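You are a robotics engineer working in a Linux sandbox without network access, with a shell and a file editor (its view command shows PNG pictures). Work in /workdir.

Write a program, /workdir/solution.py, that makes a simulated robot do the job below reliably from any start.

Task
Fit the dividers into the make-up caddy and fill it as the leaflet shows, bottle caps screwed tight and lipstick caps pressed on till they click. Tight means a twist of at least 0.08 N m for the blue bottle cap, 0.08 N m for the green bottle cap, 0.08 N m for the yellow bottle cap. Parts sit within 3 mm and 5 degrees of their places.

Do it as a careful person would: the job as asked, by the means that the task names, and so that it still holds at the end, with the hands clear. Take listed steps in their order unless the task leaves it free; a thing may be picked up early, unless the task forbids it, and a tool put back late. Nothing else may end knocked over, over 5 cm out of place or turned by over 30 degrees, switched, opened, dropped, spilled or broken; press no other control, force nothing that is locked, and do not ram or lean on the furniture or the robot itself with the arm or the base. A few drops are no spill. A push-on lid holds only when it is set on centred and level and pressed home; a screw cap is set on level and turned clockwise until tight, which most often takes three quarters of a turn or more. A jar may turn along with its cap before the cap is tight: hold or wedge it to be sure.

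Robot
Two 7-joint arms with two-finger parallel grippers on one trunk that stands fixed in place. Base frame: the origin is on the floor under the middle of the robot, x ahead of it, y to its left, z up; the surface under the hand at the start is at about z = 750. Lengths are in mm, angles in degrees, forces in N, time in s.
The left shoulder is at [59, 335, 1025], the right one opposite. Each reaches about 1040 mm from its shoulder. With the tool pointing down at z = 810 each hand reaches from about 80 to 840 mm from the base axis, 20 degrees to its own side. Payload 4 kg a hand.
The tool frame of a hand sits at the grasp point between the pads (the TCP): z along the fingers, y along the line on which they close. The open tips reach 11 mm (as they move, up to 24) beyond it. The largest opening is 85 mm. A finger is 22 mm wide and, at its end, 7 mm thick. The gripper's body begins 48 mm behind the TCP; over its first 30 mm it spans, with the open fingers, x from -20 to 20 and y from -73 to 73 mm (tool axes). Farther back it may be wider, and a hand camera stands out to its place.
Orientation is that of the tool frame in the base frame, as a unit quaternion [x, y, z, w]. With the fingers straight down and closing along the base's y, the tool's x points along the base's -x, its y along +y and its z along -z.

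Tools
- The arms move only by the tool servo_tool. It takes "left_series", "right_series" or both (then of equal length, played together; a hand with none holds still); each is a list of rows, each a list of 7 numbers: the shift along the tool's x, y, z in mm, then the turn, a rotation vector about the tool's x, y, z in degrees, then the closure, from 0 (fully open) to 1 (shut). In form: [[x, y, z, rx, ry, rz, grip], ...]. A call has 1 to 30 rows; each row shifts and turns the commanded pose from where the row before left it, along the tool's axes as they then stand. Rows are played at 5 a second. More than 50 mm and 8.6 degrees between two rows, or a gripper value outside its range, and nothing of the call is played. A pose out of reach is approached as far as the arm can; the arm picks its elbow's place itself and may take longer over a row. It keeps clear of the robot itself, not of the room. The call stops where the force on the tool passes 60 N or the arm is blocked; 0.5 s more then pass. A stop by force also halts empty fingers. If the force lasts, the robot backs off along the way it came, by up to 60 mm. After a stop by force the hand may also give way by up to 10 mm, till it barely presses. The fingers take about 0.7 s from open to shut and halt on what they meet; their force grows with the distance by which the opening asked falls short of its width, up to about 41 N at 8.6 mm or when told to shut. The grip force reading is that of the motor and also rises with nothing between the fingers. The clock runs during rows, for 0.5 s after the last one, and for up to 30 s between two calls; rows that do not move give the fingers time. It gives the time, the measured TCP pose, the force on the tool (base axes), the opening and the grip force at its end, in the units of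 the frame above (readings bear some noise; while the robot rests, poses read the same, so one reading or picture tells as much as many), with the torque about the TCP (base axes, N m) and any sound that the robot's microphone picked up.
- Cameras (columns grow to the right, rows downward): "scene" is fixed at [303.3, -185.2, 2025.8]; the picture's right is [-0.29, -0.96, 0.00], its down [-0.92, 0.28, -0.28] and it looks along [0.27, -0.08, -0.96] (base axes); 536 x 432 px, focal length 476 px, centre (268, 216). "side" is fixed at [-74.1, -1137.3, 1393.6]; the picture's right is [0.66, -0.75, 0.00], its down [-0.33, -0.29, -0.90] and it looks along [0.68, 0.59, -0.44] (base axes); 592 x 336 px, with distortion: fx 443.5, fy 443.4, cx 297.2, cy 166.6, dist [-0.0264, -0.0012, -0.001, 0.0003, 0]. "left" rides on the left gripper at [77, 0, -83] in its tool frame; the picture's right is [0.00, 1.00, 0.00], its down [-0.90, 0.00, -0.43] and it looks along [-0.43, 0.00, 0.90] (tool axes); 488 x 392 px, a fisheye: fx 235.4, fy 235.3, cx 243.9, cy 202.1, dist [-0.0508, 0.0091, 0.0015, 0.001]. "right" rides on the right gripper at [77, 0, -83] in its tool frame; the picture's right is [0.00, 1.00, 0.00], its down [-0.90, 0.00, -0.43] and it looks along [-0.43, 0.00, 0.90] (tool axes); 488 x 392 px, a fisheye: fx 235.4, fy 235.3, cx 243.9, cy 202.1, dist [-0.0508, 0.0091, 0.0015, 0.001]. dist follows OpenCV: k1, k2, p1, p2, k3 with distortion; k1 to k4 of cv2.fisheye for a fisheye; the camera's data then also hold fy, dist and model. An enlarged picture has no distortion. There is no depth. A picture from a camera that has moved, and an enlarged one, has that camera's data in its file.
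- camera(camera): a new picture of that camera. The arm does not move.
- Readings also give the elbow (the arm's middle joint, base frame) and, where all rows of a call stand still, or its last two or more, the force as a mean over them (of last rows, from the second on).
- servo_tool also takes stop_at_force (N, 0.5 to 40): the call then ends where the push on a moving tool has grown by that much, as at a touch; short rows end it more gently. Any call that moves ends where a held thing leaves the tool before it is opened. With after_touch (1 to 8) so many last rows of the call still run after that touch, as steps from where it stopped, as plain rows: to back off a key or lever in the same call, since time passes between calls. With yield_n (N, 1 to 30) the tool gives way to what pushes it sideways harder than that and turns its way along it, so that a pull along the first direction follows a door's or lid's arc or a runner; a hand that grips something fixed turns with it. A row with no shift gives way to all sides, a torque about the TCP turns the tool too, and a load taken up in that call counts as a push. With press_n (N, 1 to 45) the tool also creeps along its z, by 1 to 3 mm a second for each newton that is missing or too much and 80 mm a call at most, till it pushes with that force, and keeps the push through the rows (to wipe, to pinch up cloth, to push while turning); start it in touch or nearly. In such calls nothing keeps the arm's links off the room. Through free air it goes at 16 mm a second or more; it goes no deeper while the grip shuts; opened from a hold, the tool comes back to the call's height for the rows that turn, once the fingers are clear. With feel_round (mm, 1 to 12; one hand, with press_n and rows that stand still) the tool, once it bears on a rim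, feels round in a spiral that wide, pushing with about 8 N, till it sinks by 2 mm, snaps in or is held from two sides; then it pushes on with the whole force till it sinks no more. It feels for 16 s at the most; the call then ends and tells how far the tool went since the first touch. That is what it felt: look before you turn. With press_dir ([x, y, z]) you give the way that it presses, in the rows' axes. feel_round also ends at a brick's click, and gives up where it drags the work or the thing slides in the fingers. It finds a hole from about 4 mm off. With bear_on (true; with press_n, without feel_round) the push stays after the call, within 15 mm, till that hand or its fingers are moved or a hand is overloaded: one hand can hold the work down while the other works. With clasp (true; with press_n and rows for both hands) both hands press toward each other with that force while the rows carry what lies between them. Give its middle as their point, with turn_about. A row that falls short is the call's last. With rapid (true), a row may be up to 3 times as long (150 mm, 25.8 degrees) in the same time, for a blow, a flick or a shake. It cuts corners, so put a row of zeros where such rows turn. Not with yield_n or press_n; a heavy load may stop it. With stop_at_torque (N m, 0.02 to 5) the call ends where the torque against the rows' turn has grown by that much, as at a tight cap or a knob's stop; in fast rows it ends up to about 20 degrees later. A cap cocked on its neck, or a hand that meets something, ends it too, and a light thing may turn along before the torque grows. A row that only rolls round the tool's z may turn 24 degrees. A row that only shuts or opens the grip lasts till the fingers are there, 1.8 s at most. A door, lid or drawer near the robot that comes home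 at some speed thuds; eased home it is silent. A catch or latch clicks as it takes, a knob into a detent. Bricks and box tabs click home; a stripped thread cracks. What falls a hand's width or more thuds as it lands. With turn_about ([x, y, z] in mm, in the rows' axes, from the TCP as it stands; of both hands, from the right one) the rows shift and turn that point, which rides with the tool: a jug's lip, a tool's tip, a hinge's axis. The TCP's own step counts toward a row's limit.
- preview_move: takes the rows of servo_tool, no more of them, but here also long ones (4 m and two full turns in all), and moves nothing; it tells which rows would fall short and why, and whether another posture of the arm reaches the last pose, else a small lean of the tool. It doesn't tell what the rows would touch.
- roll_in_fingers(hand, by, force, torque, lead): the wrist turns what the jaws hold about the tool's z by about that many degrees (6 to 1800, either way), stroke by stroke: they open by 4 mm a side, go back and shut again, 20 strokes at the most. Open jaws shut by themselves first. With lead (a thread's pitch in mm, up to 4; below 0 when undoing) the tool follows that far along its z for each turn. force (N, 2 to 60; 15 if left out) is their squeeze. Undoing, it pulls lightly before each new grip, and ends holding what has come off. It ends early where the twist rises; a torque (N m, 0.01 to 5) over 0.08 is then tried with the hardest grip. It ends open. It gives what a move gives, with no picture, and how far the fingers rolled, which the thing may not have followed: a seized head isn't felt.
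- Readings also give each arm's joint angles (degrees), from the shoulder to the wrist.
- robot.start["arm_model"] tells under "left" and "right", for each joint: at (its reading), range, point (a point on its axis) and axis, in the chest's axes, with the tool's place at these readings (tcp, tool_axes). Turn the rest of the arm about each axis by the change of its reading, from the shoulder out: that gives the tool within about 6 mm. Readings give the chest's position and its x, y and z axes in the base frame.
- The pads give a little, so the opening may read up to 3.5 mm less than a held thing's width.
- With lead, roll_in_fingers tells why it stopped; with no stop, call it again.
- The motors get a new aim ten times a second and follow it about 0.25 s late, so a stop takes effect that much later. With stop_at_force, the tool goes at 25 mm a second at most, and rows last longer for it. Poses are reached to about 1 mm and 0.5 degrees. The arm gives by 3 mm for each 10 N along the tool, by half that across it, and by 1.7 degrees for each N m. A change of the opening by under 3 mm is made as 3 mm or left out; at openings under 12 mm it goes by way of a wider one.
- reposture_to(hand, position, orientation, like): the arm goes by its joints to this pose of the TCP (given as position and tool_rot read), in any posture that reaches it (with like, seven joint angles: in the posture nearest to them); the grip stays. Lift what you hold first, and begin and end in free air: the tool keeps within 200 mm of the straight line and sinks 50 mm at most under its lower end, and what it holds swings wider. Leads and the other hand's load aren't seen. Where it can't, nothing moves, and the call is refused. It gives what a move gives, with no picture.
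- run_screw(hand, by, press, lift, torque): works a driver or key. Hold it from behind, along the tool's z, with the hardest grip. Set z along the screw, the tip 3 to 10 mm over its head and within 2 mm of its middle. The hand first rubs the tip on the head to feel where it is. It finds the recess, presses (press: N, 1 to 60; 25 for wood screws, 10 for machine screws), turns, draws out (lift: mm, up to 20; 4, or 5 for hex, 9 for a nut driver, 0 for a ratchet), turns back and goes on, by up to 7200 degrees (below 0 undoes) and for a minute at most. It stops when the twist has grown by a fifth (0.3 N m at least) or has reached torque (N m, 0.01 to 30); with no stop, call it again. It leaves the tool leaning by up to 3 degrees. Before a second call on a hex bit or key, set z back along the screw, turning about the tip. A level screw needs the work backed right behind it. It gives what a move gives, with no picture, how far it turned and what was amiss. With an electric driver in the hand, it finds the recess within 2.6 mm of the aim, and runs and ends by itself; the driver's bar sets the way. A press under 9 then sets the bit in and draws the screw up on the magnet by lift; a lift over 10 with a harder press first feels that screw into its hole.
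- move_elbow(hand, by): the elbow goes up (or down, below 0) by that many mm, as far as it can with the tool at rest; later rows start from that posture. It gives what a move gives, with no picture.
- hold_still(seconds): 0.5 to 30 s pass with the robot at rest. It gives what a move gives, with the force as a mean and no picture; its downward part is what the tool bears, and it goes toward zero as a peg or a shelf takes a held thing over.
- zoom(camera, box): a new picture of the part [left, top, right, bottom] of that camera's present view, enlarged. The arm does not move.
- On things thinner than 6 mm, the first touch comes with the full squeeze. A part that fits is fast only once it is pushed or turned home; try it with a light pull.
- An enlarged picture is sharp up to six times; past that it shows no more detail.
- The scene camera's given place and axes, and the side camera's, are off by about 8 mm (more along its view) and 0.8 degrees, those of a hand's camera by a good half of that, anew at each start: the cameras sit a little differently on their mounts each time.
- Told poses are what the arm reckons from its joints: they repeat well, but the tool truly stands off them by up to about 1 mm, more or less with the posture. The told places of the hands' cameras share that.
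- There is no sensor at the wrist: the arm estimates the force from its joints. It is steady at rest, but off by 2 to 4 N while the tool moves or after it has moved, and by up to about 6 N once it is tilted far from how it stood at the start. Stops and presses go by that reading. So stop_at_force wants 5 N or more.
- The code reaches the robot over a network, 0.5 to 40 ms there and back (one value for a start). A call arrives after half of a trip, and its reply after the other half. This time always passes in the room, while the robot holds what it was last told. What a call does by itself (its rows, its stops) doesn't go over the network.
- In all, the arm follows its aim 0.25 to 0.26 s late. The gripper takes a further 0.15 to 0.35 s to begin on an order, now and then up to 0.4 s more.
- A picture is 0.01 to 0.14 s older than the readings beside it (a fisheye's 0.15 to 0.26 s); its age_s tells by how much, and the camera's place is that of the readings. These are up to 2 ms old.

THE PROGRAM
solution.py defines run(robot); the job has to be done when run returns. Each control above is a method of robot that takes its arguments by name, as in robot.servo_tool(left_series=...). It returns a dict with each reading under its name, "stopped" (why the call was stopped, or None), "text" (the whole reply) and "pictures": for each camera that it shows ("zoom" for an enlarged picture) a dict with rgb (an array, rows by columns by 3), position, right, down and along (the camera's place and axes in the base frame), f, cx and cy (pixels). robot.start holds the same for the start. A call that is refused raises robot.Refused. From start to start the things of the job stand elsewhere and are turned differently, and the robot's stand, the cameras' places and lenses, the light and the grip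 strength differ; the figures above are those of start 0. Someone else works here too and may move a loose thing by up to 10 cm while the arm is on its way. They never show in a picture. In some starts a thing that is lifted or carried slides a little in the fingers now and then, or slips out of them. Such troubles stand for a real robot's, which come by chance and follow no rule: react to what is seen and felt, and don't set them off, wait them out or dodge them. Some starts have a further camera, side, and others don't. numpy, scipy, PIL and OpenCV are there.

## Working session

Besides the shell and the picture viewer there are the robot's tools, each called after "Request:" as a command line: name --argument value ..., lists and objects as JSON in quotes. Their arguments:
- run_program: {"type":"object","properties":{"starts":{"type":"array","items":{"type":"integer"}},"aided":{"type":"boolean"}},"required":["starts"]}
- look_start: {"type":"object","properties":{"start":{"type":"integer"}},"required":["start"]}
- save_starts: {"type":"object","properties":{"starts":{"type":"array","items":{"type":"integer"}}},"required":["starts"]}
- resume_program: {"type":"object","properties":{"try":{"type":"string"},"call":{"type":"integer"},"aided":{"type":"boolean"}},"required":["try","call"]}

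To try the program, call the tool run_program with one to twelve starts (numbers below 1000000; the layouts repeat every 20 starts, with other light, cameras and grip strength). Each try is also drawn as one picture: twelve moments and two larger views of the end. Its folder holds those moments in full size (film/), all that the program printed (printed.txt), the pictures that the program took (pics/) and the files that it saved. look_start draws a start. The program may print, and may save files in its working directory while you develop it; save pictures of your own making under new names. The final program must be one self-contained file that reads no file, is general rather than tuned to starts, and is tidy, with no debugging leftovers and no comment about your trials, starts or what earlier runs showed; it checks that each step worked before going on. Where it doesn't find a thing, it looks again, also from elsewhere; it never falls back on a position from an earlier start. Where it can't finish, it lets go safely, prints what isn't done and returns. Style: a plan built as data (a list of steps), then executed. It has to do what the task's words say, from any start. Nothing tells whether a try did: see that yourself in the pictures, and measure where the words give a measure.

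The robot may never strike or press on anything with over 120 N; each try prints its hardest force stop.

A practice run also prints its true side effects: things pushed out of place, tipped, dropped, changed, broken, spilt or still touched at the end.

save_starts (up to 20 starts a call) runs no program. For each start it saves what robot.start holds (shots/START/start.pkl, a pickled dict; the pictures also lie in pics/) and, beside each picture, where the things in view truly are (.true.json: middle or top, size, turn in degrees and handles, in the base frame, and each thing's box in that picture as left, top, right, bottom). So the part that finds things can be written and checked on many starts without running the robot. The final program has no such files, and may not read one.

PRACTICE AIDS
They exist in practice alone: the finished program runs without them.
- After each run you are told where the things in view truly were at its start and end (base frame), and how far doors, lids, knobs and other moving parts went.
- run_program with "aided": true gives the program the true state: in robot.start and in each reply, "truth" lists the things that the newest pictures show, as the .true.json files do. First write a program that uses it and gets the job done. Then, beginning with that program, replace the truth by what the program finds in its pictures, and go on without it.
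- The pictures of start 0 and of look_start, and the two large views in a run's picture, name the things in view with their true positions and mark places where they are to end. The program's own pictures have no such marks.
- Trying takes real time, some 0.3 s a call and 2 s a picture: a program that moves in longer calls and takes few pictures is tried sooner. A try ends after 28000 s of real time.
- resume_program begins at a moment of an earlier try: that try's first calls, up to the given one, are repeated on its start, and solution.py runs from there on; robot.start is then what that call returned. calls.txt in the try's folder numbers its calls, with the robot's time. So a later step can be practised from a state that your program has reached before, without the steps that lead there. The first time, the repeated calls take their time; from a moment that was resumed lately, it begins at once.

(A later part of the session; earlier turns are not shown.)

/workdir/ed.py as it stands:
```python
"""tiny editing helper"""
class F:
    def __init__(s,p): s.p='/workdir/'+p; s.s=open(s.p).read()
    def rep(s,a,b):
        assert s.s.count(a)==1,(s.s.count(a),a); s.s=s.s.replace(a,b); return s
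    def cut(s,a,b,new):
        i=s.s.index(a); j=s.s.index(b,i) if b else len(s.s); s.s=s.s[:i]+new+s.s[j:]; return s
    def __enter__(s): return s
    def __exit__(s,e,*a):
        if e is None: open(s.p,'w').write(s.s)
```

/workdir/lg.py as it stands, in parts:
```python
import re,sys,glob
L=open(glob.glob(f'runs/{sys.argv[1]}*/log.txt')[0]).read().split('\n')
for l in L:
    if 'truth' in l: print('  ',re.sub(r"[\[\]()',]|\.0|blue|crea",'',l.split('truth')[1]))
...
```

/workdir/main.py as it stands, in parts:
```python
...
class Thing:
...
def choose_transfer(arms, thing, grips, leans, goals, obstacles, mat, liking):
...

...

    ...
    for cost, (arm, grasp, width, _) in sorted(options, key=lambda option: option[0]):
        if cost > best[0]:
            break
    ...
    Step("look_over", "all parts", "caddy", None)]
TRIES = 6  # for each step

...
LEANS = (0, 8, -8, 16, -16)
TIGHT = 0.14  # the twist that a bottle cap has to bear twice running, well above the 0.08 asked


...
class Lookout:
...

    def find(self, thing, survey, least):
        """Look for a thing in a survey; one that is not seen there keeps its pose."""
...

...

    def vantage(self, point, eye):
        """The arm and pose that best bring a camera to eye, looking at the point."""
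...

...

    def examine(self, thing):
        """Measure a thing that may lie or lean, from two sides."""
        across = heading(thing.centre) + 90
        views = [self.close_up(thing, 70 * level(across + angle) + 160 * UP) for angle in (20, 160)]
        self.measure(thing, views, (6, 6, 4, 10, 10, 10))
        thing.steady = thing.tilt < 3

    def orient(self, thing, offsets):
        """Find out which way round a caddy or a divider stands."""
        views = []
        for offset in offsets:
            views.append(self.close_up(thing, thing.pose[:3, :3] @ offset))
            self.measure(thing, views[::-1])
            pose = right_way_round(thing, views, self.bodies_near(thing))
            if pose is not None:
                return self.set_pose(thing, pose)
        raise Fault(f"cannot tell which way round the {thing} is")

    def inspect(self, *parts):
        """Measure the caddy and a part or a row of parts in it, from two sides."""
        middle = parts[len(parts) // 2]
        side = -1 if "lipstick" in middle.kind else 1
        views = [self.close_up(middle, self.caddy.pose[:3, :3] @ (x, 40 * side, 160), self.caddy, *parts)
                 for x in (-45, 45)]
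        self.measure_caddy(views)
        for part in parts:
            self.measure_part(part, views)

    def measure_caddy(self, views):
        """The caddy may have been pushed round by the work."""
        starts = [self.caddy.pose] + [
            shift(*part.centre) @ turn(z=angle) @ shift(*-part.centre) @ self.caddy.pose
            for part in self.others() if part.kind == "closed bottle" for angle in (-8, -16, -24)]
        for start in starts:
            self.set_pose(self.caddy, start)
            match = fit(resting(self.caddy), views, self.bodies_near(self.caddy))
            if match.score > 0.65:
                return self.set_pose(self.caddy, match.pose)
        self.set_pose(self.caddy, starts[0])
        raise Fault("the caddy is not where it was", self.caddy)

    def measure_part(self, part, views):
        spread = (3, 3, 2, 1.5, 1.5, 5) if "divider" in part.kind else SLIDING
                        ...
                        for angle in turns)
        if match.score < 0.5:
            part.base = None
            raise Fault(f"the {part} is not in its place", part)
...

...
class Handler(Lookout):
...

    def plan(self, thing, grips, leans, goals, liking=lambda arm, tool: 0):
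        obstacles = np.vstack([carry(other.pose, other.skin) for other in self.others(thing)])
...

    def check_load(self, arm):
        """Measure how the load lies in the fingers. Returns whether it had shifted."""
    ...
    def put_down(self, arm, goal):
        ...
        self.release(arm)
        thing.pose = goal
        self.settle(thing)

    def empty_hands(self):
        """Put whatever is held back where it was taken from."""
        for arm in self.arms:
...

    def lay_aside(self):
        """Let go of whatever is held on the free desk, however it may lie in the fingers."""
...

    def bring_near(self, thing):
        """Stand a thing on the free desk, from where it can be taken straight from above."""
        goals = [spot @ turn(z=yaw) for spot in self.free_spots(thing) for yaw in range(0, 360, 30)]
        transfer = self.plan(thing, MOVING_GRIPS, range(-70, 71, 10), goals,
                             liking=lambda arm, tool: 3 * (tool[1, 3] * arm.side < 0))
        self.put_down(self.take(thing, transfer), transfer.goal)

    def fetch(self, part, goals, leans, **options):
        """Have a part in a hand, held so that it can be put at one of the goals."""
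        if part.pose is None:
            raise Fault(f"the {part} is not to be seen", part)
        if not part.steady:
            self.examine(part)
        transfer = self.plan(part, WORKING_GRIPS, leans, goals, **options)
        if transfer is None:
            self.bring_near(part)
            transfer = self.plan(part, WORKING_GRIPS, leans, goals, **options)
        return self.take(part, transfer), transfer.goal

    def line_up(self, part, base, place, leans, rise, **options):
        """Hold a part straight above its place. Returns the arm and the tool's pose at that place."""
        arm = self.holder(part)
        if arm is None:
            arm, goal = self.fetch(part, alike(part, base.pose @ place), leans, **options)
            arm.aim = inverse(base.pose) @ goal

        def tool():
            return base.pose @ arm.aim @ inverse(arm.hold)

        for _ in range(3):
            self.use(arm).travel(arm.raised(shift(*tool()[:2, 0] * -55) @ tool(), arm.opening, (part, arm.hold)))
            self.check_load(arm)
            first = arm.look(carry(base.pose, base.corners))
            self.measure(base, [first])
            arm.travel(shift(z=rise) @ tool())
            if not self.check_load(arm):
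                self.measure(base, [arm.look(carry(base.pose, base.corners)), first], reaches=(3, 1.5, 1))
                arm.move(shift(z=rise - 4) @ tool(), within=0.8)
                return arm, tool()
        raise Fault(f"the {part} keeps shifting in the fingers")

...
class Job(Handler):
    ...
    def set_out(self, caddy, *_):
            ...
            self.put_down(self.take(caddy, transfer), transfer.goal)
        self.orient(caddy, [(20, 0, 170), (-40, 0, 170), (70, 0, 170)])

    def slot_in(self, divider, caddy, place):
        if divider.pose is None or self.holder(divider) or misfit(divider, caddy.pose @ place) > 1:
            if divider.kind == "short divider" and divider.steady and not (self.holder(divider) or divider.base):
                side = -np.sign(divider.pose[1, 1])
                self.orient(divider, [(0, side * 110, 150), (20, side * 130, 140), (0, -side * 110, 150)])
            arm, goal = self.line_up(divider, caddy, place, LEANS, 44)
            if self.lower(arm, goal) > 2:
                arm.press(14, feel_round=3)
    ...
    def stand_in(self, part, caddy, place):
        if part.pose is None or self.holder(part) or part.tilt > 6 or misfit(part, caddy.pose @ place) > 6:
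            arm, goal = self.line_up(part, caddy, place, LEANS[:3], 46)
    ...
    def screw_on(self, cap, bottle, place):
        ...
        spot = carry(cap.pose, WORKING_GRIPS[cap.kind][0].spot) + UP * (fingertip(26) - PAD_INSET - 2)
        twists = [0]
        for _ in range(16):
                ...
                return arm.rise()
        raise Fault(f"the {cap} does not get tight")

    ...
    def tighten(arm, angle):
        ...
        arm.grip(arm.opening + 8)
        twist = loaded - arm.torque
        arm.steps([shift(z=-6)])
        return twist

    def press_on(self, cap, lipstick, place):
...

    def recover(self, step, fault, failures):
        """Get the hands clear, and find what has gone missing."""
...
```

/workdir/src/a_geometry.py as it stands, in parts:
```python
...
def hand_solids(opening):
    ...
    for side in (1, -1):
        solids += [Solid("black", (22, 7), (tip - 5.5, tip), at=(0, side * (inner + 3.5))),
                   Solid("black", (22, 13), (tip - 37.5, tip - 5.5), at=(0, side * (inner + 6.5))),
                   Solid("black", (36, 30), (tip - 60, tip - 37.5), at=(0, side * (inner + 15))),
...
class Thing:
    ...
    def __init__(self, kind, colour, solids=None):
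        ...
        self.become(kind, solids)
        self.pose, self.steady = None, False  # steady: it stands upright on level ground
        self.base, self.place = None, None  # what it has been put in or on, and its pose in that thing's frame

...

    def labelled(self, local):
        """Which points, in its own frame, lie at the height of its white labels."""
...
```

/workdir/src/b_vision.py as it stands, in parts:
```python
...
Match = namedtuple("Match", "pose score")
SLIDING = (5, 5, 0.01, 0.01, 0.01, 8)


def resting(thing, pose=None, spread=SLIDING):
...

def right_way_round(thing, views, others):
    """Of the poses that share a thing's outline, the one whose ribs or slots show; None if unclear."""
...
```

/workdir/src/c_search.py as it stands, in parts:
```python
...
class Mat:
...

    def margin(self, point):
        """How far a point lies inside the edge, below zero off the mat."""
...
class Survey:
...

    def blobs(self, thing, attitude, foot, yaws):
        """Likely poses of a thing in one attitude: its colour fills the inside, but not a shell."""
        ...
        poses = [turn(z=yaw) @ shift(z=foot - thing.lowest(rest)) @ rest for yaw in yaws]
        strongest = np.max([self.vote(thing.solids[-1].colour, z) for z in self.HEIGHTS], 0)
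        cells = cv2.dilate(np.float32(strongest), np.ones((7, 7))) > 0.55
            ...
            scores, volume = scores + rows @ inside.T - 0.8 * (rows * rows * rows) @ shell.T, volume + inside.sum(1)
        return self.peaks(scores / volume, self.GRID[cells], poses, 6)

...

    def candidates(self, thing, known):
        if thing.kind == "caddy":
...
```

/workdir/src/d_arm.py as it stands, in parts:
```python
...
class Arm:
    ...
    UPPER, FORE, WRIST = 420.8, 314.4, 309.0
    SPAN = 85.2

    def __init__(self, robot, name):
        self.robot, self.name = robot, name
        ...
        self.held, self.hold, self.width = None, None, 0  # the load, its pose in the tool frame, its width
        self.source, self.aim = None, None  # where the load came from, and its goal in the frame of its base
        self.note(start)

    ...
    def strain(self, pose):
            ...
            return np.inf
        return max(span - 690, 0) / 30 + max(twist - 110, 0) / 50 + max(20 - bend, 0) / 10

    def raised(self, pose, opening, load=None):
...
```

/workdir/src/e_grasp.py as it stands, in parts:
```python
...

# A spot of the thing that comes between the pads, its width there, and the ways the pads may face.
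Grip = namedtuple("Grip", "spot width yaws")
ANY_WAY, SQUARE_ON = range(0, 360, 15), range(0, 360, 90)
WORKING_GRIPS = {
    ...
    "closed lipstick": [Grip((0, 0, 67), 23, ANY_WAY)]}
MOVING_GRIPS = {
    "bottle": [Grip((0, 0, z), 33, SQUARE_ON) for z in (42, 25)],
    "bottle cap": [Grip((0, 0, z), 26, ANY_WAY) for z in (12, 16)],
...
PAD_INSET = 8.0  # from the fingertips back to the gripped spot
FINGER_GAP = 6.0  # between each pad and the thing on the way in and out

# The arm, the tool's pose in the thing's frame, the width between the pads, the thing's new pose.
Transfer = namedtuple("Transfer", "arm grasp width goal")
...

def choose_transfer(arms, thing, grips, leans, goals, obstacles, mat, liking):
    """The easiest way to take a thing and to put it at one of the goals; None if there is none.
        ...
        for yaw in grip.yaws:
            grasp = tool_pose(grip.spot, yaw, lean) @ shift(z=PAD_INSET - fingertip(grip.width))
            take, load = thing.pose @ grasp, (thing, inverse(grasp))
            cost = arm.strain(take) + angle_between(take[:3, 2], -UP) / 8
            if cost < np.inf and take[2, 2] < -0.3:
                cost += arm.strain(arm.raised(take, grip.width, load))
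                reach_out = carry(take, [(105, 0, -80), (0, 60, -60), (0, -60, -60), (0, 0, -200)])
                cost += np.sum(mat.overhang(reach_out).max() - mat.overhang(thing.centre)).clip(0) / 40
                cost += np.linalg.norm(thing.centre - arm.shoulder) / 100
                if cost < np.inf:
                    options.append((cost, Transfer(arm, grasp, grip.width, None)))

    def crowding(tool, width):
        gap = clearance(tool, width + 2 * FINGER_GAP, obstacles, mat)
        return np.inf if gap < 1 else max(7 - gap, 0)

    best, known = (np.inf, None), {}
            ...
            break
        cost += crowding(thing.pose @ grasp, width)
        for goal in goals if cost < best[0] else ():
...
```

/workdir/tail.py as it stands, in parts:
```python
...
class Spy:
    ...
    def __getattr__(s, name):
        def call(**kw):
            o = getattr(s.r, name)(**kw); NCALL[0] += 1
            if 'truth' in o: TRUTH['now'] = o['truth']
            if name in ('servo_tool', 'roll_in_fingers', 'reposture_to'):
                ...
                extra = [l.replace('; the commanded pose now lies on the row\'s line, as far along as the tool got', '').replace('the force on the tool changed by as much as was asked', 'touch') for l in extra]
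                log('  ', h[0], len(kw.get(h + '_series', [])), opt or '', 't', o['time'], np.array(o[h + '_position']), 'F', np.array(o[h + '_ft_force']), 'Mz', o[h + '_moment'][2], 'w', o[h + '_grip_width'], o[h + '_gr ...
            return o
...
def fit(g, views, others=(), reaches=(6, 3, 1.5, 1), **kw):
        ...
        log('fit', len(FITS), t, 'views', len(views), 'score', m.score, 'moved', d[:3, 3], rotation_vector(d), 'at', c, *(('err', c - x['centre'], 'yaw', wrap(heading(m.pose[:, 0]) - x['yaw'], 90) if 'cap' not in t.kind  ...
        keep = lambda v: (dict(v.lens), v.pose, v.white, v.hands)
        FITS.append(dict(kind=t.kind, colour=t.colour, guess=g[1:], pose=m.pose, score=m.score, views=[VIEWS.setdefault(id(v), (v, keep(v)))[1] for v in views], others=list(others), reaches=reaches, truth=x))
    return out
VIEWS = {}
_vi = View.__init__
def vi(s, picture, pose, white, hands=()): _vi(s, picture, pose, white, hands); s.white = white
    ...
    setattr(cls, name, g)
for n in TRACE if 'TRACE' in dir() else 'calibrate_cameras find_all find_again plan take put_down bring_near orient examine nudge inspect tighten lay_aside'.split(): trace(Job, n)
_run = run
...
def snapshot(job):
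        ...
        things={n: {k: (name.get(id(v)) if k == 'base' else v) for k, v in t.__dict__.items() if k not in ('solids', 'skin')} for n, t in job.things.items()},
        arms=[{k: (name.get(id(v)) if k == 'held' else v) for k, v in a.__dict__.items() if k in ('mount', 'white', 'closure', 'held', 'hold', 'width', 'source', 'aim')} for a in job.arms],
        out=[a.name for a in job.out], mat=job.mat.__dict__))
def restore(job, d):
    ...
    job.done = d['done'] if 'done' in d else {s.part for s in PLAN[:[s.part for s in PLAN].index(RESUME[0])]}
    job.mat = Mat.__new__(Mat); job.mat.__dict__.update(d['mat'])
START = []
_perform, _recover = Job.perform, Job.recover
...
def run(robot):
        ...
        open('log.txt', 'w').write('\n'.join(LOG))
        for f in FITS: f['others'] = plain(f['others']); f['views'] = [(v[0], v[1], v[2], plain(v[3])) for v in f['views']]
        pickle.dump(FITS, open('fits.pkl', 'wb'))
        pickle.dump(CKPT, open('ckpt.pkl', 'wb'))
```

```bash
cd /workdir && python3 lg.py 024_start4 200 2>/dev/null | awk '/\[227\] STEP/,/\[275\]/' | grep "fit\|FAULT\|STEP" | cut -c1-190; python3 lg.py 024_start1 200 2>/dev/null | awk '/\[331\] STEP/,/\[353\]/' | grep "fit\|FAULT\|STEP"; python3 - <<'E'
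import glob,re
# slides in the fingers: held-thing fits that moved much
for d in sorted(glob.glob('runs/02[34]*')):
    L=open(d+'/log.txt').read().split('\n');seen=set()
    for l in L:
        m=re.match(r'\[(\d+)\] fit (\d+) (.*) views 1 score (\S+) moved \[(.*?)\] \[(.*?)\] at \[(.*?)\]',l)
        if m and m[1] not in seen and 'caddy' not in m[3]:
            seen.add(m[1]);t=list(map(float,m[5].split()));r=list(map(float,m[6].split()));z=float(m[7].split()[2])
            if z>800 and (max(map(abs,t))>1.3 or max(map(abs,r[:2]))>2): print(d[5:],l[:170])
E
```

```text
[227] STEP yellow bottle
[232] fit 87 yellow bottle views 1 score 1.0 moved [-0.3  0.   0. ] [ 0.   0.  -0.4] at [679.4  66.2 792.5] err [-0.6  0.2  0.5] yaw 0.38 tilt 0.0 0
[239] fit 88 yellow bottle views 1 score 0.95 moved [-0.4 -0.   0.1] [ 0.1  0.3 -0. ] at [349.4  99.4 888.6] err [ 0.4 -0.6 -0.4] yaw 0.02 tilt 0.4 0
[240] fit 89 cream caddy views 1 score 0.93 moved [ 0.1 -0.2  0. ] [ 0. -0.  0.] at [365.9  -0.3 769. ] err [-0.1 -0.3  0. ] yaw -0.0 tilt 0.0 0
[243] fit 90 yellow bottle views 1 score 0.9 moved [-0.2 -0.   0. ] [0.1 0.3 0. ] at [348.7  44.1 840.1] err [-0.3  0.1  0.1] yaw 0.0 tilt 0.64 1
[244] fit 91 cream caddy views 2 score 0.95 moved [-0.1  0.1  0. ] [ 0. -0. -0.] at [365.8  -0.2 769. ] err [-0.2 -0.2  0. ] yaw -0.05 tilt 0.0 0
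[256] fit 92 cream caddy views 2 score 0.64 moved [-0.9  0.3  0. ] [-0.  -0.  -0.2] at [365.   0. 769.] err [-1.  0.  0.] yaw -0.21 tilt 0.01 0
[256] FAULT the caddy is not where it was
[268] STEP yellow bottle+
[274] fit 93 cream caddy views 2 score 0.77 moved [-0.2  0.7  0. ] [-0.  -0.  -0.3] at [365.7  -0.  769. ] err [-0.3 -0.   0. ] yaw -0.12 tilt 0.0 0
[274] fit 94 yellow bottle views 2 score 0.79 moved [-0.3 -0.1 -0. ] [ 0.   0.  -0.1] at [348.3  43.2 794.5] err [ 0.3 -0.8  0.5] yaw 0.29 tilt 0.0 0
[274] STEP blue bottle cap
[331] STEP green bottle cap
[336] fit 60 green bottle cap views 1 score 0.0 moved [-0. -0.  0.] [0. 0. 0.] at [497.3  32.8 766. ] err [-26.7  74.8   0. ] yaw  tilt 0.0 0
[336] FAULT the green bottle cap is not where it was
[348] STEP green bottle cap+
[352] fit 61 green bottle cap views 1 score 0.89 moved [-0.7 -0.   0. ] [-0.   0.  -0.2] at [524.  -42.1 766. ] err [-0.  -0.1  0. ] yaw  tilt 0.0 0
024_start2 [161] fit 29 blue bottle views 1 score 0.87 moved [ 0.8 -0.1  2.4] [ 0.2 -0.4 -0. ] at [379.8  43.8 839. ] err [-0.2 -0.2  1. ] yaw 0.33 tilt 0.3 0
024_start2 [191] fit 37 green bottle views 1 score 1.0 moved [-0.5 -0.   2.3] [ 0.2 -0.1 -0.1] at [ 364.  -168.4  802.1] err [0.  0.6 1.1] yaw -0.06 tilt 0.32 1
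```

```bash
cd /workdir && cp -r src src_bak1 && python3 - <<'E'
from ed import F
with F('src/a_geometry.py') as f:
    f.rep('''        solids += [Solid("black", (22, 7), (tip - 5.5, tip), at=(0, side * (inner + 3.5))),
''','''        pad = sorted((side * inner, side * (inner + 7)))
        solids += [Solid("black", (22, 12), pad, corner=5, at=(0, tip - 6), on_edge=True),
''')
    f.rep('''        self.pose, self.steady = None, False  # steady: it stands upright on level ground
''','''        self.pose, self.refuted = None, []  # refuted: poses in which a close-up did not show it
        self.steady = False  # it stands on level ground
        self.checked = False  # it has been seen closely enough to be taken
''')
    f.rep('''    def labelled(self, local):''','''    def flipped(self):
        """The change of pose that turns it upside down in its place."""
        return shift(*self.middle) @ turn(x=180) @ shift(*-self.middle)

    def rested(self, attitude, height):
        """Its pose in that attitude, above the origin, with its lowest point at that height."""
        centred = attitude @ shift(*-self.middle)
        return shift(z=height - self.lowest(centred)) @ centred

    def labelled(self, local):''')
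with F('src/b_vision.py') as f:
    f.cut('def right_way_round(', None, '''def mark_contrast(thing, pose, views, others):
    """How plainly the ribs, the slots or the hollow end of a thing show where they are in this pose."""
    across = np.linspace(-4.5, 4.5, 25)
    if thing.kind == "caddy":
        lines = [[(x, y - 7, z) for y in across] for x in (-62.5, 62.5) for z in (12, 18, 24, 30)]
    elif thing.kind == "short divider":
        lines = [[(x - 5, 0, z) for x in across] for z in (13.5, 15, 16.5)]
    elif thing.kind == "long divider":
        lines = [[(x + slot, 0, z) for x in across] for slot in (-22, 22) for z in (24, 28, 32)]
    else:
        lines = [np.outer(across * thing.size[0] / 10, level(angle)) - UP for angle in range(0, 180, 20)]
        others = [*others, thing.body(pose)]
    points, seen = carry(pose, lines), []
    for view in views:
        clear = view.shows(points.reshape(-1, 3), others).reshape(points.shape[:2]).all(1)
        light = np.log(view.sample(view.rgb, points).max(2) + 0.05)
        dip = np.linspace(light[:, 0], light[:, -1], len(across)).T - light
        seen += list((np.median(dip, 1) if "cap" in thing.kind else dip.std(1))[clear])
    return np.mean(seen) if seen else HOLLOW if "cap" in thing.kind else np.nan


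def right_way_round(thing, views, others):
    """Of the poses that share a thing's outline, the one in which its marks show; None if unclear."""
    poses = [thing.pose] + [thing.pose @ turn(z=180)] * (thing.kind in ("caddy", "short divider"))
    poses += [pose @ thing.flipped() for pose in poses if thing.kind != "caddy"]
    contrasts = [mark_contrast(thing, pose, views, others) for pose in poses]
    ranked = np.sort([0.01] + contrasts)
    return poses[np.argmax(contrasts)] if ranked[-1] > 1.6 * ranked[-2] else None
''')
    f.rep('''SLIDING = (5, 5, 0.01, 0.01, 0.01, 8)
''','''SLIDING = (5, 5, 0.01, 0.01, 0.01, 8)
HOLLOW = 0.15  # a cap's open end is darker in the middle by more than this share, its top by less
''')
with F('src/c_search.py') as f:
    f.rep('''    def margin(self, point):''','''    def room(self, points):
        """How far points stay from the trolley on the left, the leaflet behind and the heap on the right."""
        x, y, z = carry(inverse(self.pose), points).T
        trolley = np.maximum(self.half[1] + 55 - y, -70 - x)
        leaflet = np.maximum(0.84 * (self.half[0] + 10 - x) + 0.54 * z, abs(y) - 240)
        return np.min([trolley, leaflet, 0.7 * (self.half[1] + 30 + y + z)], 0)

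    def margin(self, point):''')
    f.cut('''    def blobs(self''','''        strongest =''','''    def blobs(self, thing, attitude, foot, yaws, count=6):
        """Likely poses of a thing in one attitude: its colour fills the inside, but not a shell."""
        poses = [thing.rested(turn(z=yaw) @ attitude, foot) for yaw in yaws]
''')
    f.rep('self.GRID[cells], poses, 6)','self.GRID[cells], poses, count)')
    f.cut('''    def candidates(''',None,'''    def candidates(self, thing, known, thorough):
        """Poses in which a thing may stand or lie; if thorough, also leaning and on top of others."""
        if thing.kind == "caddy":
            return self.rims(thing)
        if "rack" in thing.kind:
            return self.blobs(thing, np.eye(4), MAT_Z, range(0, 180, 6))
        if "divider" in thing.kind:
            poses = [shift(*rack.centre[:2], MAT_Z + 6) @ turn(z=heading(rack.pose[:, 0])) @ shift(x) @ turn(z=90)
                     for rack in known if rack.kind == "rack" for x in GROOVES]
            leaning = [turn(x=20), turn(x=45), turn(x=70), turn(y=15) @ turn(x=90), turn(y=35) @ turn(x=90)]
        else:
            poses = self.blobs(thing, np.eye(4), MAT_Z - 2, range(0, 90, 15) if thing.kind.endswith("bottle") else [0])
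            leaning = [turn(x=25), turn(x=50), turn(x=70), turn(x=115)]
        lying = range(0, 180 if "cap" in thing.kind or "divider" in thing.kind else 360, 15)
        poses += self.blobs(thing, turn(x=90), DESK_Z + 3, lying)
        if thorough:
            poses += [pose for foot in (772, 793) for pose in self.blobs(thing, turn(x=90), foot, lying, 3)]
            poses += [pose for lean in leaning for pose in self.blobs(thing, lean, MAT_Z, range(0, 360, 15), 3)]
        return poses

    def match(self, thing, pose, known):
        """The fit from that pose; it counts for nothing inside another thing, and for less where refuted."""
        centre = carry(pose, thing.middle)
        views = sorted((v for v in self.views if v.shows(centre[None])[0]), key=lambda v: v.grain(centre))[:5]
        if len(views) < 2:
            return Match(pose, 0)
        near = [other for other in known if other.base is not thing and np.linalg.norm(other.centre - centre) < 120]
        contents = [other.body(pose @ other.place) for other in known if other.base is thing]
        tilt = 0.01 if contents else 1 if thing.size[0] > 130 else 12
        pose, score = fit(resting(thing, pose, (8, 8, 4, tilt, tilt, 15)), views,
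                          [other.body() for other in near] + contents, (8, 6, 4, 2))
        centre = carry(pose, [thing.middle])
        inside = any(other.distance(carry(inverse(other.pose), centre))[0] < thing.size.min() / 4
                     for other in near if other.colour == thing.colour)
        refuted = any(np.linalg.norm(carry(other, thing.middle) - centre) < 8
                      and abs(other[:3, 2] @ pose[:3, 2]) > 0.95 for other in thing.refuted)
        return Match(pose, 0 if inside else score - 0.15 * refuted)

    def find(self, thing, known, likely=(), thorough=False):
        """The best match for a thing among the known ones; a good one at a likely pose will do."""
        best = best_of(self.match(thing, pose, known) for pose in likely)
        if best.score > 0.75:
            return best
        return best_of([best] + [self.match(thing, pose, known) for pose in self.candidates(thing, known, thorough)])
''')
with F('src/d_arm.py') as f:
    f.rep('''    SPAN = 85.2
''','''    SPAN = 85.2
    EXTREMES = [(107, y, z) for y in (-23, 23) for z in (-75, -190)] + [(0, -73, -60), (0, 73, -60)]
''')
    f.rep('''        self.source, self.aim = None, None  # where the load came from, and its goal in the frame of its base
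''','''        self.aim = None  # the load's goal in the frame of its base
        self.mat = None
''')
    f.rep('''        return max(span - 690, 0) / 30 + max(twist - 110, 0) / 50 + max(20 - bend, 0) / 10
''','''        cost = max(span - 690, 0) / 30 + max(twist - 110, 0) / 50 + max(20 - bend, 0) / 10
        if self.mat:
            elbow = wrist - self.FORE * forearm + (0, 60 * self.side, 0)
            room = min(self.mat.room(np.linspace(wrist, elbow, 6)).min() - 60,
                       self.mat.room(carry(pose, self.EXTREMES)).min() - 10)
            cost += max(-room, 0) / 3
        return cost
''')
with F('src/e_grasp.py') as f:
    f.cut('# A spot of the thing','ANY_WAY, SQ','''# A spot of the thing that comes between the pads, its width there, the ways the pads may face,
# and how far the hand is swung from above round the thing's x axis.
Grip = namedtuple("Grip", "spot width yaws swing", defaults=[0])
''')
    f.rep('''MOVING_GRIPS = {
''','''PASSING_GRIPS = {  # edge to edge at one end, which leaves room for the other hand
    kind: [Grip((x, 6 * side, 18), 36, (0, 180), -90 * side) for x in ends for side in (1, -1)]
    for kind, ends in (("long divider", (-48, 48)), ("short divider", (-25,)))}
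MOVING_GRIPS = {
    **{kind: [Grip((x, 6 * side, 18), 36, (0, 180), -90 * side) for x in spots for side in (1, -1)]
       + [Grip((x, 0, z), 4, (0, 180), swing) for x in spots for z, swing in ((27, 0), (9, 180))]
       for kind, spots in (("long divider", (-52, -36, 0, 36, 52)), ("short divider", (-25, 10, 25)))},
''')
    f.rep('''            grasp = tool_pose(grip.spot, yaw, lean) @ shift(z=PAD_INSET - fingertip(grip.width))
            take, load = thing.pose @ grasp, (thing, inverse(grasp))
            cost = arm.strain(take) + angle_between(take[:3, 2], -UP) / 8
            if cost < np.inf and take[2, 2] < -0.3:
                cost += arm.strain(arm.raised(take, grip.width, load))
                reach_out = carry(take, [(105, 0, -80), (0, 60, -60), (0, -60, -60), (0, 0, -200)])
                cost += np.sum(mat.overhang(reach_out).max() - mat.overhang(thing.centre)).clip(0) / 40
                cost += np.linalg.norm(thing.centre - arm.shoulder) / 100
                if cost < np.inf:
                    options.append((cost, Transfer(arm, grasp, grip.width, None)))
''','''            grasp = shift(*grip.spot) @ turn(x=grip.swing) @ tool_pose((0, 0, 0), yaw, lean)
            grasp = grasp @ shift(z=PAD_INSET - fingertip(grip.width))
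            take = thing.pose @ grasp
            if take[2, 2] < STEEP and (cost := arm.strain(take)) < np.inf:
                cost += slant(take) + np.linalg.norm(thing.centre - arm.shoulder) / 100
                options.append((cost, Transfer(arm, grasp, grip.width, None)))
''')
    f.rep('''    def crowding(tool, width):
        gap = clearance(tool, width + 2 * FINGER_GAP, obstacles, mat)
        return np.inf if gap < 1 else max(7 - gap, 0)
''','''    def trouble(arm, tool, grasp, width):
        """How hard it is to get the open hand to this pose, and the load away from it."""
        strain = arm.strain(arm.raised(tool, width, (thing, inverse(grasp))))
        gap = clearance(tool, width + 2 * FINGER_GAP, obstacles, mat) if strain < np.inf else 0
        return np.inf if gap < 0.5 else strain + max(7 - gap, 0)
''')
    f.cut('''        cost += crowding(thing.pose''',None,'''        cost += trouble(arm, thing.pose @ grasp, grasp, width)
        puts = np.array(goals) @ grasp
        for k in np.flatnonzero((puts[:, 2, 2] < STEEP) & (abs(puts[:, 2, 1]) < 0.75) & (cost < best[0])):
            key = arm.name, (puts[k].round(1) + 0.0).tobytes()
            if key not in known:
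                known[key] = arm.strain(puts[k]) + slant(puts[k]) / 2 + liking(arm, puts[k])
                if known[key] < np.inf:
                    known[key] += trouble(arm, puts[k], grasp, width)
            if cost + known[key] < best[0]:
                best = cost + known[key], Transfer(arm, grasp, width, goals[k])
    return best[1]
''')
    f.rep('''def choose_transfer(''','''def slant(tool):
    """The cost of not pointing straight down."""
    angle = angle_between(tool[:3, 2], -UP)
    return angle / 10 + (angle / 35) ** 2


def choose_transfer(''')
    f.rep('''on the way in and out
''','''on the way in and out
STEEP = -0.3  # the fingers point at least so far down
''')
E
grep -n "steady\|\.source\|empty_hands\|self.mat = " src/f_job.py
```

```text
145:        self.mat = survey.mat
166:        thing.steady = thing.tilt < 13 and level_ground and abs(foot[2] - height) < 5
167:        self.set_pose(thing, upright(thing, height) if thing.steady else thing.pose)
205:        thing.steady = thing.tilt < 3
266:        self.empty_hands()
285:        arm.held, arm.width, arm.source, thing.base = thing, transfer.width, thing.pose, None
324:    def empty_hands(self):
328:                self.put_down(self.use(arm), arm.source)
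356:        if not part.steady:
416:        elif not caddy.steady or misfit(caddy, goals[0]) > 5:
423:            if divider.kind == "short divider" and divider.steady and not (self.holder(divider) or divider.base):
```

```bash
cd /workdir && python3 - <<'E'
from ed import F
with F('src/e_grasp.py') as f:
    f.cut('def slant(','def choose_transfer(','''def slant(tools):
    """The cost of not pointing straight down, and of pads that are not level with each other."""
    angle = np.degrees(np.arccos(np.clip(-tools[..., 2, 2], -1, 1)))
    return np.where(angle < 72, angle / 10 + (angle / 35) ** 2 + 10 * abs(tools[..., 2, 1]), np.inf)


''')
    f.rep('STEEP = -0.3  # the fingers point at least so far down\n','PALM = -45.0  # no part of the load may lie farther back in the hand\n')
    f.cut('''            if take[2, 2] < STEEP''','''
    def trouble''','''            if slant(take) < np.inf and carry(inverse(grasp), thing.corners)[:, 2].min() > PALM:
                cost = arm.strain(take) + slant(take) + np.linalg.norm(thing.centre - arm.shoulder) / 100
                options.append((cost, Transfer(arm, grasp, grip.width, None)))
''')
    f.cut('''        if cost > best[0]:''',None,'''        if cost >= best[0]:
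            break
        cost += trouble(arm, thing.pose @ grasp, grasp, width)
        puts = np.array(goals) @ grasp
        costs = cost + slant(puts) / 2
        for k in np.argsort(costs):
            if costs[k] >= best[0]:
                break
            key = arm.name, (puts[k].round(1) + 0.0).tobytes()
            if key not in known:
                known[key] = arm.strain(puts[k]) + liking(arm, puts[k])
                if known[key] < np.inf:
                    known[key] += trouble(arm, puts[k], grasp, width)
            if costs[k] + known[key] < best[0]:
                best = costs[k] + known[key], Transfer(arm, grasp, width, goals[k])
    return best[1]
''')
with F('src/f_job.py') as f:
    f.rep('TRIES = 6','TRIES = 8')
    f.rep('''TIGHT = 0.14  # the twist that a bottle cap has to bear twice running, well above the 0.08 asked
''','''TIGHT = 0.08  # the twist that a bottle cap has to bear
SURPLUS = 0.4  # how much more than that it has to bear in sum over its last strokes, for the reading is noisy
''')
    f.cut('    def find(self, thing, survey, least):','    def vantage(','''    def find(self, thing, survey, least, thorough):
        """Look for a thing in a survey; one that is not seen there keeps its pose."""
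        shapes = [thing] + [Thing("full rack", "wood")] * (thing.kind == "rack")
        likely = [] if thing.pose is None else [shift(z=min(MAT_Z + 2 - thing.lowest(thing.pose), 0)) @ thing.pose]
        match = best_of(survey.find(shape, self.others(thing), likely, thorough) for shape in shapes)
        if match.score < least:
            return False
        earlier, thing.pose, thing.checked = thing.pose, match.pose, False
        if thing is self.caddy and earlier is not None and earlier[:3, 0] @ thing.pose[:3, 0] < 0:
            thing.pose = thing.pose @ turn(z=180)
        self.settle(thing)
        return True

    def find_all(self, views=(), wanted=None):
        survey = self.survey(list(views))
        self.mat = self.arms[0].mat = self.arms[1].mat = survey.mat
        for thing in self.things.values():
            if not (thing.base or self.holder(thing) or self.find(thing, survey, 0.35, thing is wanted)):
                thing.pose = thing.pose if thing is self.caddy else None

    def find_again(self, thing, everywhere):
        """Look for a thing and its neighbours round where it was last, and then, if need be, everywhere."""
        if thing.pose is None:
            return self.find_all(wanted=thing)
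        spot = np.r_[thing.centre[:2], MAT_Z]
        views = [self.wide_view(*self.vantage(spot, spot + 70 * level(angle) + 200 * UP))
                 for angle in 50 * self.searches + np.array([60, 180, 300])]
        self.searches += 1
        survey = Survey(views, self.mat)
        for other in self.others(thing):
            if not other.base and other.size[0] < 130 and np.linalg.norm(other.centre - spot) < 120:
                self.find(other, survey, 0.6, False)
        if everywhere or not self.find(thing, survey, 0.5, True):
            self.find_all(views, thing)

    def settle(self, thing, tilt=13):
        """Take a thing that stands well on the mat or well off it to be exactly upright."""
        foot = thing.pose[:3, 3]
        height = MAT_Z + 6 if "divider" in thing.kind else self.mat.support(foot)
        level_ground = thing.size[0] > 50 or abs(self.mat.margin(foot)) > 0.7 * thing.size[0]
        thing.steady = thing.tilt < tilt and level_ground and abs(foot[2] - height) < 5
        self.set_pose(thing, upright(thing, height) if thing.steady else thing.pose)

    def measure(self, thing, views, spread=SLIDING, reaches=(6, 3, 1.5, 1)):
        """Fit a resting thing afresh; less of it has to show where it stands in the caddy."""
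        match = fit(resting(thing, spread=spread), views, self.bodies_near(thing), reaches)
        if match.score < (0.35 if thing.base else 0.55):
            thing.refuted.append(thing.pose)
            raise Fault(f"the {thing} is not where it was", thing)
        self.set_pose(thing, match.pose)

''')
    f.cut('    def examine(self','    def measure_part(','''    def examine(self, thing):
        """Measure a thing that may lie or lean from two sides, and see which way round it is."""
        if not thing.steady:
            across = heading(thing.centre) + 90
            views = [self.close_up(thing, 70 * level(across + angle) + 160 * UP) for angle in (20, 160)]
            self.measure(thing, views, (6, 6, 4, 10, 10, 10))
            self.settle(thing, 5)
        if "cap" in thing.kind or "divider" in thing.kind:
            self.orient(thing)
        thing.checked = True

    def orient(self, thing):
        """Find out which way round a caddy, a divider or a cap is, by facing its marks."""
        facing = thing.pose[:3, 1 if "divider" in thing.kind else 2]
        facing = facing * (1, 1, 0) * np.sign(facing @ ((WORK_X, 0, 2000) - thing.centre))
        views = []
        for ahead, aside in ((140, 15), (120, -45), (-140, 45)):
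            views.append(self.close_up(thing, ahead * facing + aside * thing.pose[:3, 0] + 165 * UP))
            self.measure(thing, views[::-1])
            pose = right_way_round(thing, views, self.bodies_near(thing))
            if pose is not None:
                return self.set_pose(thing, pose)
        raise Fault(f"cannot tell which way round the {thing} is", thing)

    def inspect(self, *parts):
        """Measure the caddy and a part or a row of parts in it, from above both of its ends."""
        row = parts[0].place[1, 3]
        views = [self.close_up(self.caddy, self.caddy.pose[:3, :3] @ (x, row, 185), *parts) for x in (-40, 40)]
        self.measure_caddy(views)
        for part in parts:
            self.measure_part(part, views)

    def measure_caddy(self, views):
        """The caddy may have been pushed round by the work."""
        last = self.caddy.pose
        starts = [last] + [shift(*part.centre) @ turn(z=angle) @ shift(*-part.centre) @ last
                           for part in self.others() if part.kind == "closed bottle" for angle in (-8, -16, -24)]
        best = Match(last, 0)
        for start in starts:
            if best.score < 0.75:
                self.set_pose(self.caddy, start)
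                best = best_of([best, fit(resting(self.caddy), views, self.bodies_near(self.caddy))])
        self.set_pose(self.caddy, best.pose if best.score > 0.55 else last)
        if best.score <= 0.55:
            raise Fault("the caddy is not where it was", self.caddy)

''')
    f.rep('''        if match.score < 0.5:
            part.base = None''','''        if match.score < 0.45:
            part.base = None''')
    f.cut('    def plan(self','    def check_load(','''    def plan(self, thing, grips, leans, goals, liking=lambda arm, tool: 0, arms=None):
        obstacles = np.vstack([carry(other.pose, other.skin) for other in self.others(thing)])
        return choose_transfer(arms or self.arms, thing, grips.get(thing.kind, []), leans, goals, obstacles, self.mat,
                               lambda arm, tool: liking(arm, tool) + 0.7 * (arm not in self.out))

    def take(self, thing, transfer, lift=25):
        if transfer is None:
            raise Fault(f"there is no way to take the {thing}", thing)
        self.lay_aside()
        arm, opening = self.use(transfer.arm), transfer.width + 2 * FINGER_GAP
        arm.grip(opening)
        tool = thing.pose @ transfer.grasp
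        tips = carry(tool, [(x, y, fingertip(opening)) for x in (-11, 11) for y in (-opening / 2, opening / 2)])
        between_pads = UP - tool[:3, 1] * tool[2, 1]
        height = carry(thing.pose, thing.skin)[:, 2].max() + 10 - tips[:, 2].min()
        back = shift(*between_pads / between_pads[2] * np.clip(height, 25, 90))
        arm.travel(back @ tool)
        self.measure(thing, [arm.look(carry(thing.pose, thing.corners))])
        arm.move(back @ thing.pose @ transfer.grasp)
        self.pinch(thing, transfer)
        arm.move(shift(z=lift) @ arm.pose, 8)
        return arm

    @staticmethod
    def pinch(thing, transfer):
        """Bring the open fingers round a thing and shut them on it; back out if it is not there."""
        arm, start, tool = transfer.arm, transfer.arm.pose, thing.pose @ transfer.grasp
        arm.feel(tool, 5, 10)
        if np.linalg.norm(arm.pose[:3, 3] - tool[:3, 3]) < 3.5:
            arm.grip(transfer.width - 9)
        if abs(arm.opening - transfer.width) > 3:
            arm.grip(transfer.width + 2 * FINGER_GAP)
            arm.move(start, 10)
            raise Fault(f"the {thing} is not between the fingers", thing)
        hold, planned = inverse(arm.pose) @ thing.pose, inverse(transfer.grasp)
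        arm.hold = shift(hold[0, 3] - planned[0, 3], 0, hold[2, 3] - planned[2, 3]) @ planned
        arm.held, arm.width = thing, transfer.width
        thing.base, thing.refuted, thing.steady, thing.checked = None, [], False, False

''')
    f.cut('''        thing.pose = goal
        self.settle(thing)''','''    def lay_aside''','''        thing.pose = goal
        self.settle(thing)
        thing.checked = thing.steady

''')
    f.cut('    def bring_near(','    def line_up(','''    def bring_near(self, thing):
        """Put a thing on the free desk: standing if that can be done in one go, or else lying."""
        if "divider" in thing.kind:
            choices = [[turn(x=angle) for angle in angles] for angles in ((-90, 90), (-135, -45, 45, 135))]
        else:
            choices = [[np.eye(4)], [turn(y=90) @ turn(z=yaw) for yaw in MOVING_GRIPS[thing.kind][0].yaws]]
        for attitudes in choices:
            goals = [spot @ turn(z=yaw) @ thing.rested(attitude, 0)
                     for spot in self.free_spots(thing) for attitude in attitudes for yaw in range(0, 360, 30)]
            transfer = self.plan(thing, MOVING_GRIPS, range(-160, 161, 10), goals,
                                 liking=lambda arm, tool: 3 * (tool[1, 3] * arm.side < 0))
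            if transfer:
                break
        self.put_down(self.take(thing, transfer), transfer.goal)

    def hand_over(self, divider, first, goals):
        """Pick a flat divider up by its edges and pass it to the other hand, which takes it by its faces."""
        giver = self.take(divider, first)
        giver.travel(first.goal @ inverse(giver.hold))
        self.check_load(giver)
        second = self.plan(divider, WORKING_GRIPS, [0], goals, arms=[arm for arm in self.arms if arm is not giver])
        if second is None:
            raise Fault(f"the {divider} cannot be passed on", divider)
        self.out.add(second.arm)
        second.arm.grip(second.width + 2 * FINGER_GAP)
        second.arm.travel(divider.pose @ second.grasp @ shift(z=-60))
        self.pinch(divider, second)
        giver.let_go(first.width + 2 * FINGER_GAP)
        giver.move(giver.pose @ shift(z=-60), 15)
        return second

    def fetch(self, part, goals, leans, **options):
        """Have a part in a hand, held so that it can be put at one of the goals. Returns that transfer."""
        meetings = [shift(430, y, 890) @ turn(x=lean) @ turn(z=yaw) @ shift(*-part.middle)
                    for y in (-140, 140) for lean in (-45, 45) for yaw in (0, 180)]
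        for _ in range(4):
            if not part.checked:
                self.examine(part)
            if transfer := self.plan(part, WORKING_GRIPS, leans, goals, **options):
                self.take(part, transfer)
                return transfer
            if transfer := self.plan(part, PASSING_GRIPS, range(-30, 31, 10), meetings,
                                     liking=lambda arm, tool: 0 if tool[1, 2] * arm.side < 0 else np.inf):
                return self.hand_over(part, transfer, goals)
            self.bring_near(part)
        raise Fault(f"there is no good grip on the {part}", part)

''')
    f.rep('''        arm = self.holder(part)
        if arm is None:
            arm, goal = self.fetch(part, alike(part, base.pose @ place), leans, **options)
            arm.aim = inverse(base.pose) @ goal
''','''        if part.pose is None:
            raise Fault(f"the {part} is not to be seen", part)
        if not self.holder(part):
            transfer = self.fetch(part, alike(part, base.pose @ place), leans, **options)
            transfer.arm.aim = inverse(base.pose) @ transfer.goal
        arm = self.holder(part)
''')
    f.rep('''        self.orient(caddy, [(20, 0, 170), (-40, 0, 170), (70, 0, 170)])''','''        self.orient(caddy)''')
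    f.cut('    def slot_in(','''            if self.lower(arm, goal) > 2:''','''    def slot_in(self, divider, caddy, place):
        if divider.pose is None:
            divider.pose = caddy.pose @ place  # unseen elsewhere, it can only be there
        if self.holder(divider) or misfit(divider, caddy.pose @ place) > 1:
            arm, goal = self.line_up(divider, caddy, place, LEANS, 44)
''')
    f.rep('''        if part.pose is None or self.holder(part) or part.tilt > 6''','''        if part.pose is None:
            part.pose = caddy.pose @ place  # unseen elsewhere, it can only be there
        if self.holder(part) or part.tilt > 6''')
    f.cut('''        twists = [0]''','''        raise Fault(f"the {cap} does not get tight")''','''        surplus = 0
        for _ in range(20):
            tool = tool_pose(spot, yaw_and_lean(arm.pose)[0])
            if arm.twist(tool) < (-115 if surplus > 0.1 else -55):
                arm.travel(tool_pose(spot, heading(spot - arm.shoulder) + 180 + 150))
            else:
                arm.move(tool)
            surplus = max(surplus + self.tighten(arm, min(100, 160 + arm.twist(arm.pose))) - TIGHT, 0)
            if surplus > SURPLUS:
                self.close(bottle, cap)
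                return arm.rise()
''')
    f.rep('''        twist = loaded - arm.torque
        arm.steps([shift(z=-6)])
        return twist
''','''        free = arm.torque
        arm.steps([shift(z=-6)])
        return loaded - (free + arm.torque) / 2
''')
    f.cut('    def recover(',None,'''    def recover(self, step, faults):
        """Get the hands clear after the last of a step's faults, and find what has gone missing."""
        for arm in self.out:
            arm.wait()
            arm.keep_hold()
            arm.rise()
        thing, repeats = getattr(faults[-1], "missing", None), sum(str(f) == str(faults[-1]) for f in faults[:-1])
        if (thing and self.holder(thing)) or (thing is None and repeats):
            self.lay_aside()
        if thing is None:
            return
        if thing is not self.caddy:
            self.done.discard(self.name(thing))
        if thing.base and self.name(thing) != step.part:
            thing = self.caddy
        thing.base = None
        self.find_again(thing, everywhere=repeats > 1)


def run(robot):
    job, faults, stuck = Job(robot), {step.part: [] for step in PLAN}, False
    while (left := [step for step in PLAN if step.part not in job.done]) and len(faults[left[0].part]) < TRIES:
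        step = step if stuck else left[0]
        try:
            if stuck:
                job.recover(step, faults[step.part])
            else:
                job.perform(step)
            stuck = False
        except (Fault, robot.Refused) as fault:
            print(f"{step.part}: {fault}")
            faults[step.part].append(fault)
            stuck = True
    for ending in (job.lay_aside, job.park):
        try:
            ending()
        except (Fault, robot.Refused) as fault:
            print(fault)
    print("Not done: " + ", ".join(step.part for step in left) if left else "The caddy is filled.")
''')
    f.rep('''    while (left := [step for step in PLAN if step.part not in job.done]) and len(faults[left[0].part]) < TRIES:
        step = step if stuck else left[0]
''','''    step = PLAN[0]
    while (left := [other for other in PLAN if other.part not in job.done]) and len(faults[step.part]) < TRIES:
        step = step if stuck else left[0]
''')
with F('tail.py') as f:
    f.rep("'j7', o[h + '_joint angles'][6],","'j7', o[h + '_joint angles'][6], 'E', np.round(o[h + '_elbow']),")
    f.rep("('mount', 'white', 'closure', 'held', 'hold', 'width', 'source', 'aim')","('mount', 'white', 'closure', 'held', 'hold', 'width', 'aim')")
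    f.rep("job.mat.__dict__.update(d['mat'])","job.mat.__dict__.update(d['mat'])\n    for a in job.arms: a.mat = job.mat")
    f.rep("inspect tighten lay_aside'","inspect tighten hand_over'")
    f.rep("VIEWS = {}\n","""VIEWS, FINDS, MARKS = {}, [], []
keepv = lambda v: VIEWS.setdefault(id(v), (v, (dict(v.lens), v.pose, v.white, v.hands)))[1]
def truth_of(t, c):
    tt = [x for x in TRUTH.get('now', []) if x['name'] == tname(t)]
    return min(tt, key=lambda x: np.linalg.norm(c - x['centre'])) if tt else None
_find = Survey.find
def sfind(s, thing, known, likely=(), thorough=False):
    m = _find(s, thing, known, likely, thorough)
    if thorough or m.score < 0.5:
        c = carry(m.pose, thing.middle) if m.pose is not None else np.zeros(3); x = truth_of(thing, c)
        log('found', len(FINDS), thing, 'score', m.score, 'at', c, 'tilt', m.pose is not None and angle_between(m.pose[:3, 2], UP), 'true', x and (x['centre'], x['tilt']))
        FINDS.append(dict(views=[keepv(v) for v in s.views], mat=s.mat.__dict__, kind=thing.kind, colour=thing.colour, likely=likely, refuted=list(thing.refuted), pose=m.pose, score=m.score, truth=x,
                          known=[(o.kind, o.colour, o.pose, o.base is thing and o.place) for o in known]))
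    return m
Survey.find = sfind
_rwr = right_way_round
def right_way_round(thing, views, others):
    p = _rwr(thing, views, others); x = truth_of(thing, thing.centre)
    poses = [thing.pose] + [thing.pose @ turn(z=180)] * (thing.kind in ("caddy", "short divider"))
    poses += [pose @ thing.flipped() for pose in poses if thing.kind != "caddy"]
    log('marks', len(MARKS), thing, [round(float(mark_contrast(thing, q, views, others)), 3) for q in poses], 'tilt', p is not None and angle_between(p[:3, 2], UP), 'true', x and x['tilt'])
    MARKS.append(dict(kind=thing.kind, colour=thing.colour, pose=thing.pose, views=[keepv(v) for v in views], others=list(others), truth=x, score=0))
    return p
""")
    f.rep("        keep = lambda v: (dict(v.lens), v.pose, v.white, v.hands)\n","")
    f.rep("[VIEWS.setdefault(id(v), (v, keep(v)))[1] for v in views]","[keepv(v) for v in views]")
    f.rep("        for f in FITS: f['others'] = plain(f['others']);","        for f in FITS + MARKS + FINDS: f['others'] = plain(f.get('others', []));")
    f.rep("        pickle.dump(CKPT,","        pickle.dump(MARKS, open('marks.pkl', 'wb')); pickle.dump(FINDS, open('finds.pkl', 'wb'))\n        pickle.dump(CKPT,")
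    f.rep("            if 'truth' in o: TRUTH['now'] = o['truth']","            if 'truth' in o: TRUTH['now'] = o['truth'] + [x for x in TRUTH.get('now', []) if x['name'] not in {y['name'] for y in o['truth']}]")
E
cat > drop.py <<'E'

# ==== practice: let each part go once, shortly after it is lifted
RNG = np.random.default_rng(globals().get('SEED', 0))
DROPPED = set()
_follow = Arm.follow
def follow(s, poses, within=2.5):
    t = s.held
    if t is not None and id(t) not in DROPPED and len(poses) > 9 and any(k in str(t) for k in DROPS):
        DROPPED.add(id(t))
        k = int(RNG.integers(1, min(len(poses) - 3, 11)))
        poses = poses[:k + 4]
        steps = [inverse(a) @ b for a, b in zip([s.pose] + poses, poses)]
        rows = [[*st[:3, 3].tolist(), *rotation_vector(st).tolist(), s.closure if i < k - 1 else 1 - (s.width + 3) / s.SPAN] for i, st in enumerate(steps)]
        s.note(s.robot.servo_tool(**{s.name + '_series': rows}))
        log('DROP', t, 'row', k)
        s.play([s.pose])
        s.keep_hold()
    return _follow(s, poses, within)
Arm.follow = follow
E
cat > sm.sh <<'E'
#!/bin/bash
# summary of runs
for d in /workdir/runs/$1*; do echo "== $(basename $d)"; grep 'STEP\|FAULT\|twist\|Error\|nudge\|heard\|bring_near\|find_a\|hand_over\|leant\|found' $d/log.txt | grep -v 'plan ->' | sed 's/.*heard: \([a-z]*\).*/<\1>/; s/.*\(the [a-z]* [a-z]* leant\).*up to \([0-9]*\).*/!!!\1 \2/; s/\[[0-9]*\] twist /~/; s/ cpu [0-9]*//; s/\[[0-9]*\] nudge.*/nudge/; s/STEP //; s/ bottle/B/g; s/ lipstick/L/g; s/ divider/D/g; s/\[[0-9]*\] \(find_a[a-z]*\|bring_near\|hand_over\).*/\1/; s/\[[0-9]*\] found \([0-9]*\) .* score \([0-9.]*\) at \(.*\) true (\(.*\))/{\1 \2 \3 | \4}/; s/\.0\b//g; s/FAULT the/FAULT/' | cut -c1-150 | tr '\n' ' ' | sed 's/\(~-\?0\(\.0[0-9]\)\? \)\{2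,\}/~.. /g'; echo; done
E
(echo "DROPS=['divider']"; cat drop.py) > x1.py; python3 mkr.py -u 'blue bottle' -x x1.py && python3 -m pyflakes main.py 2>&1 | head; python3 -m py_compile solution.py
```

```text
python3.13: No module named pyflakes
```

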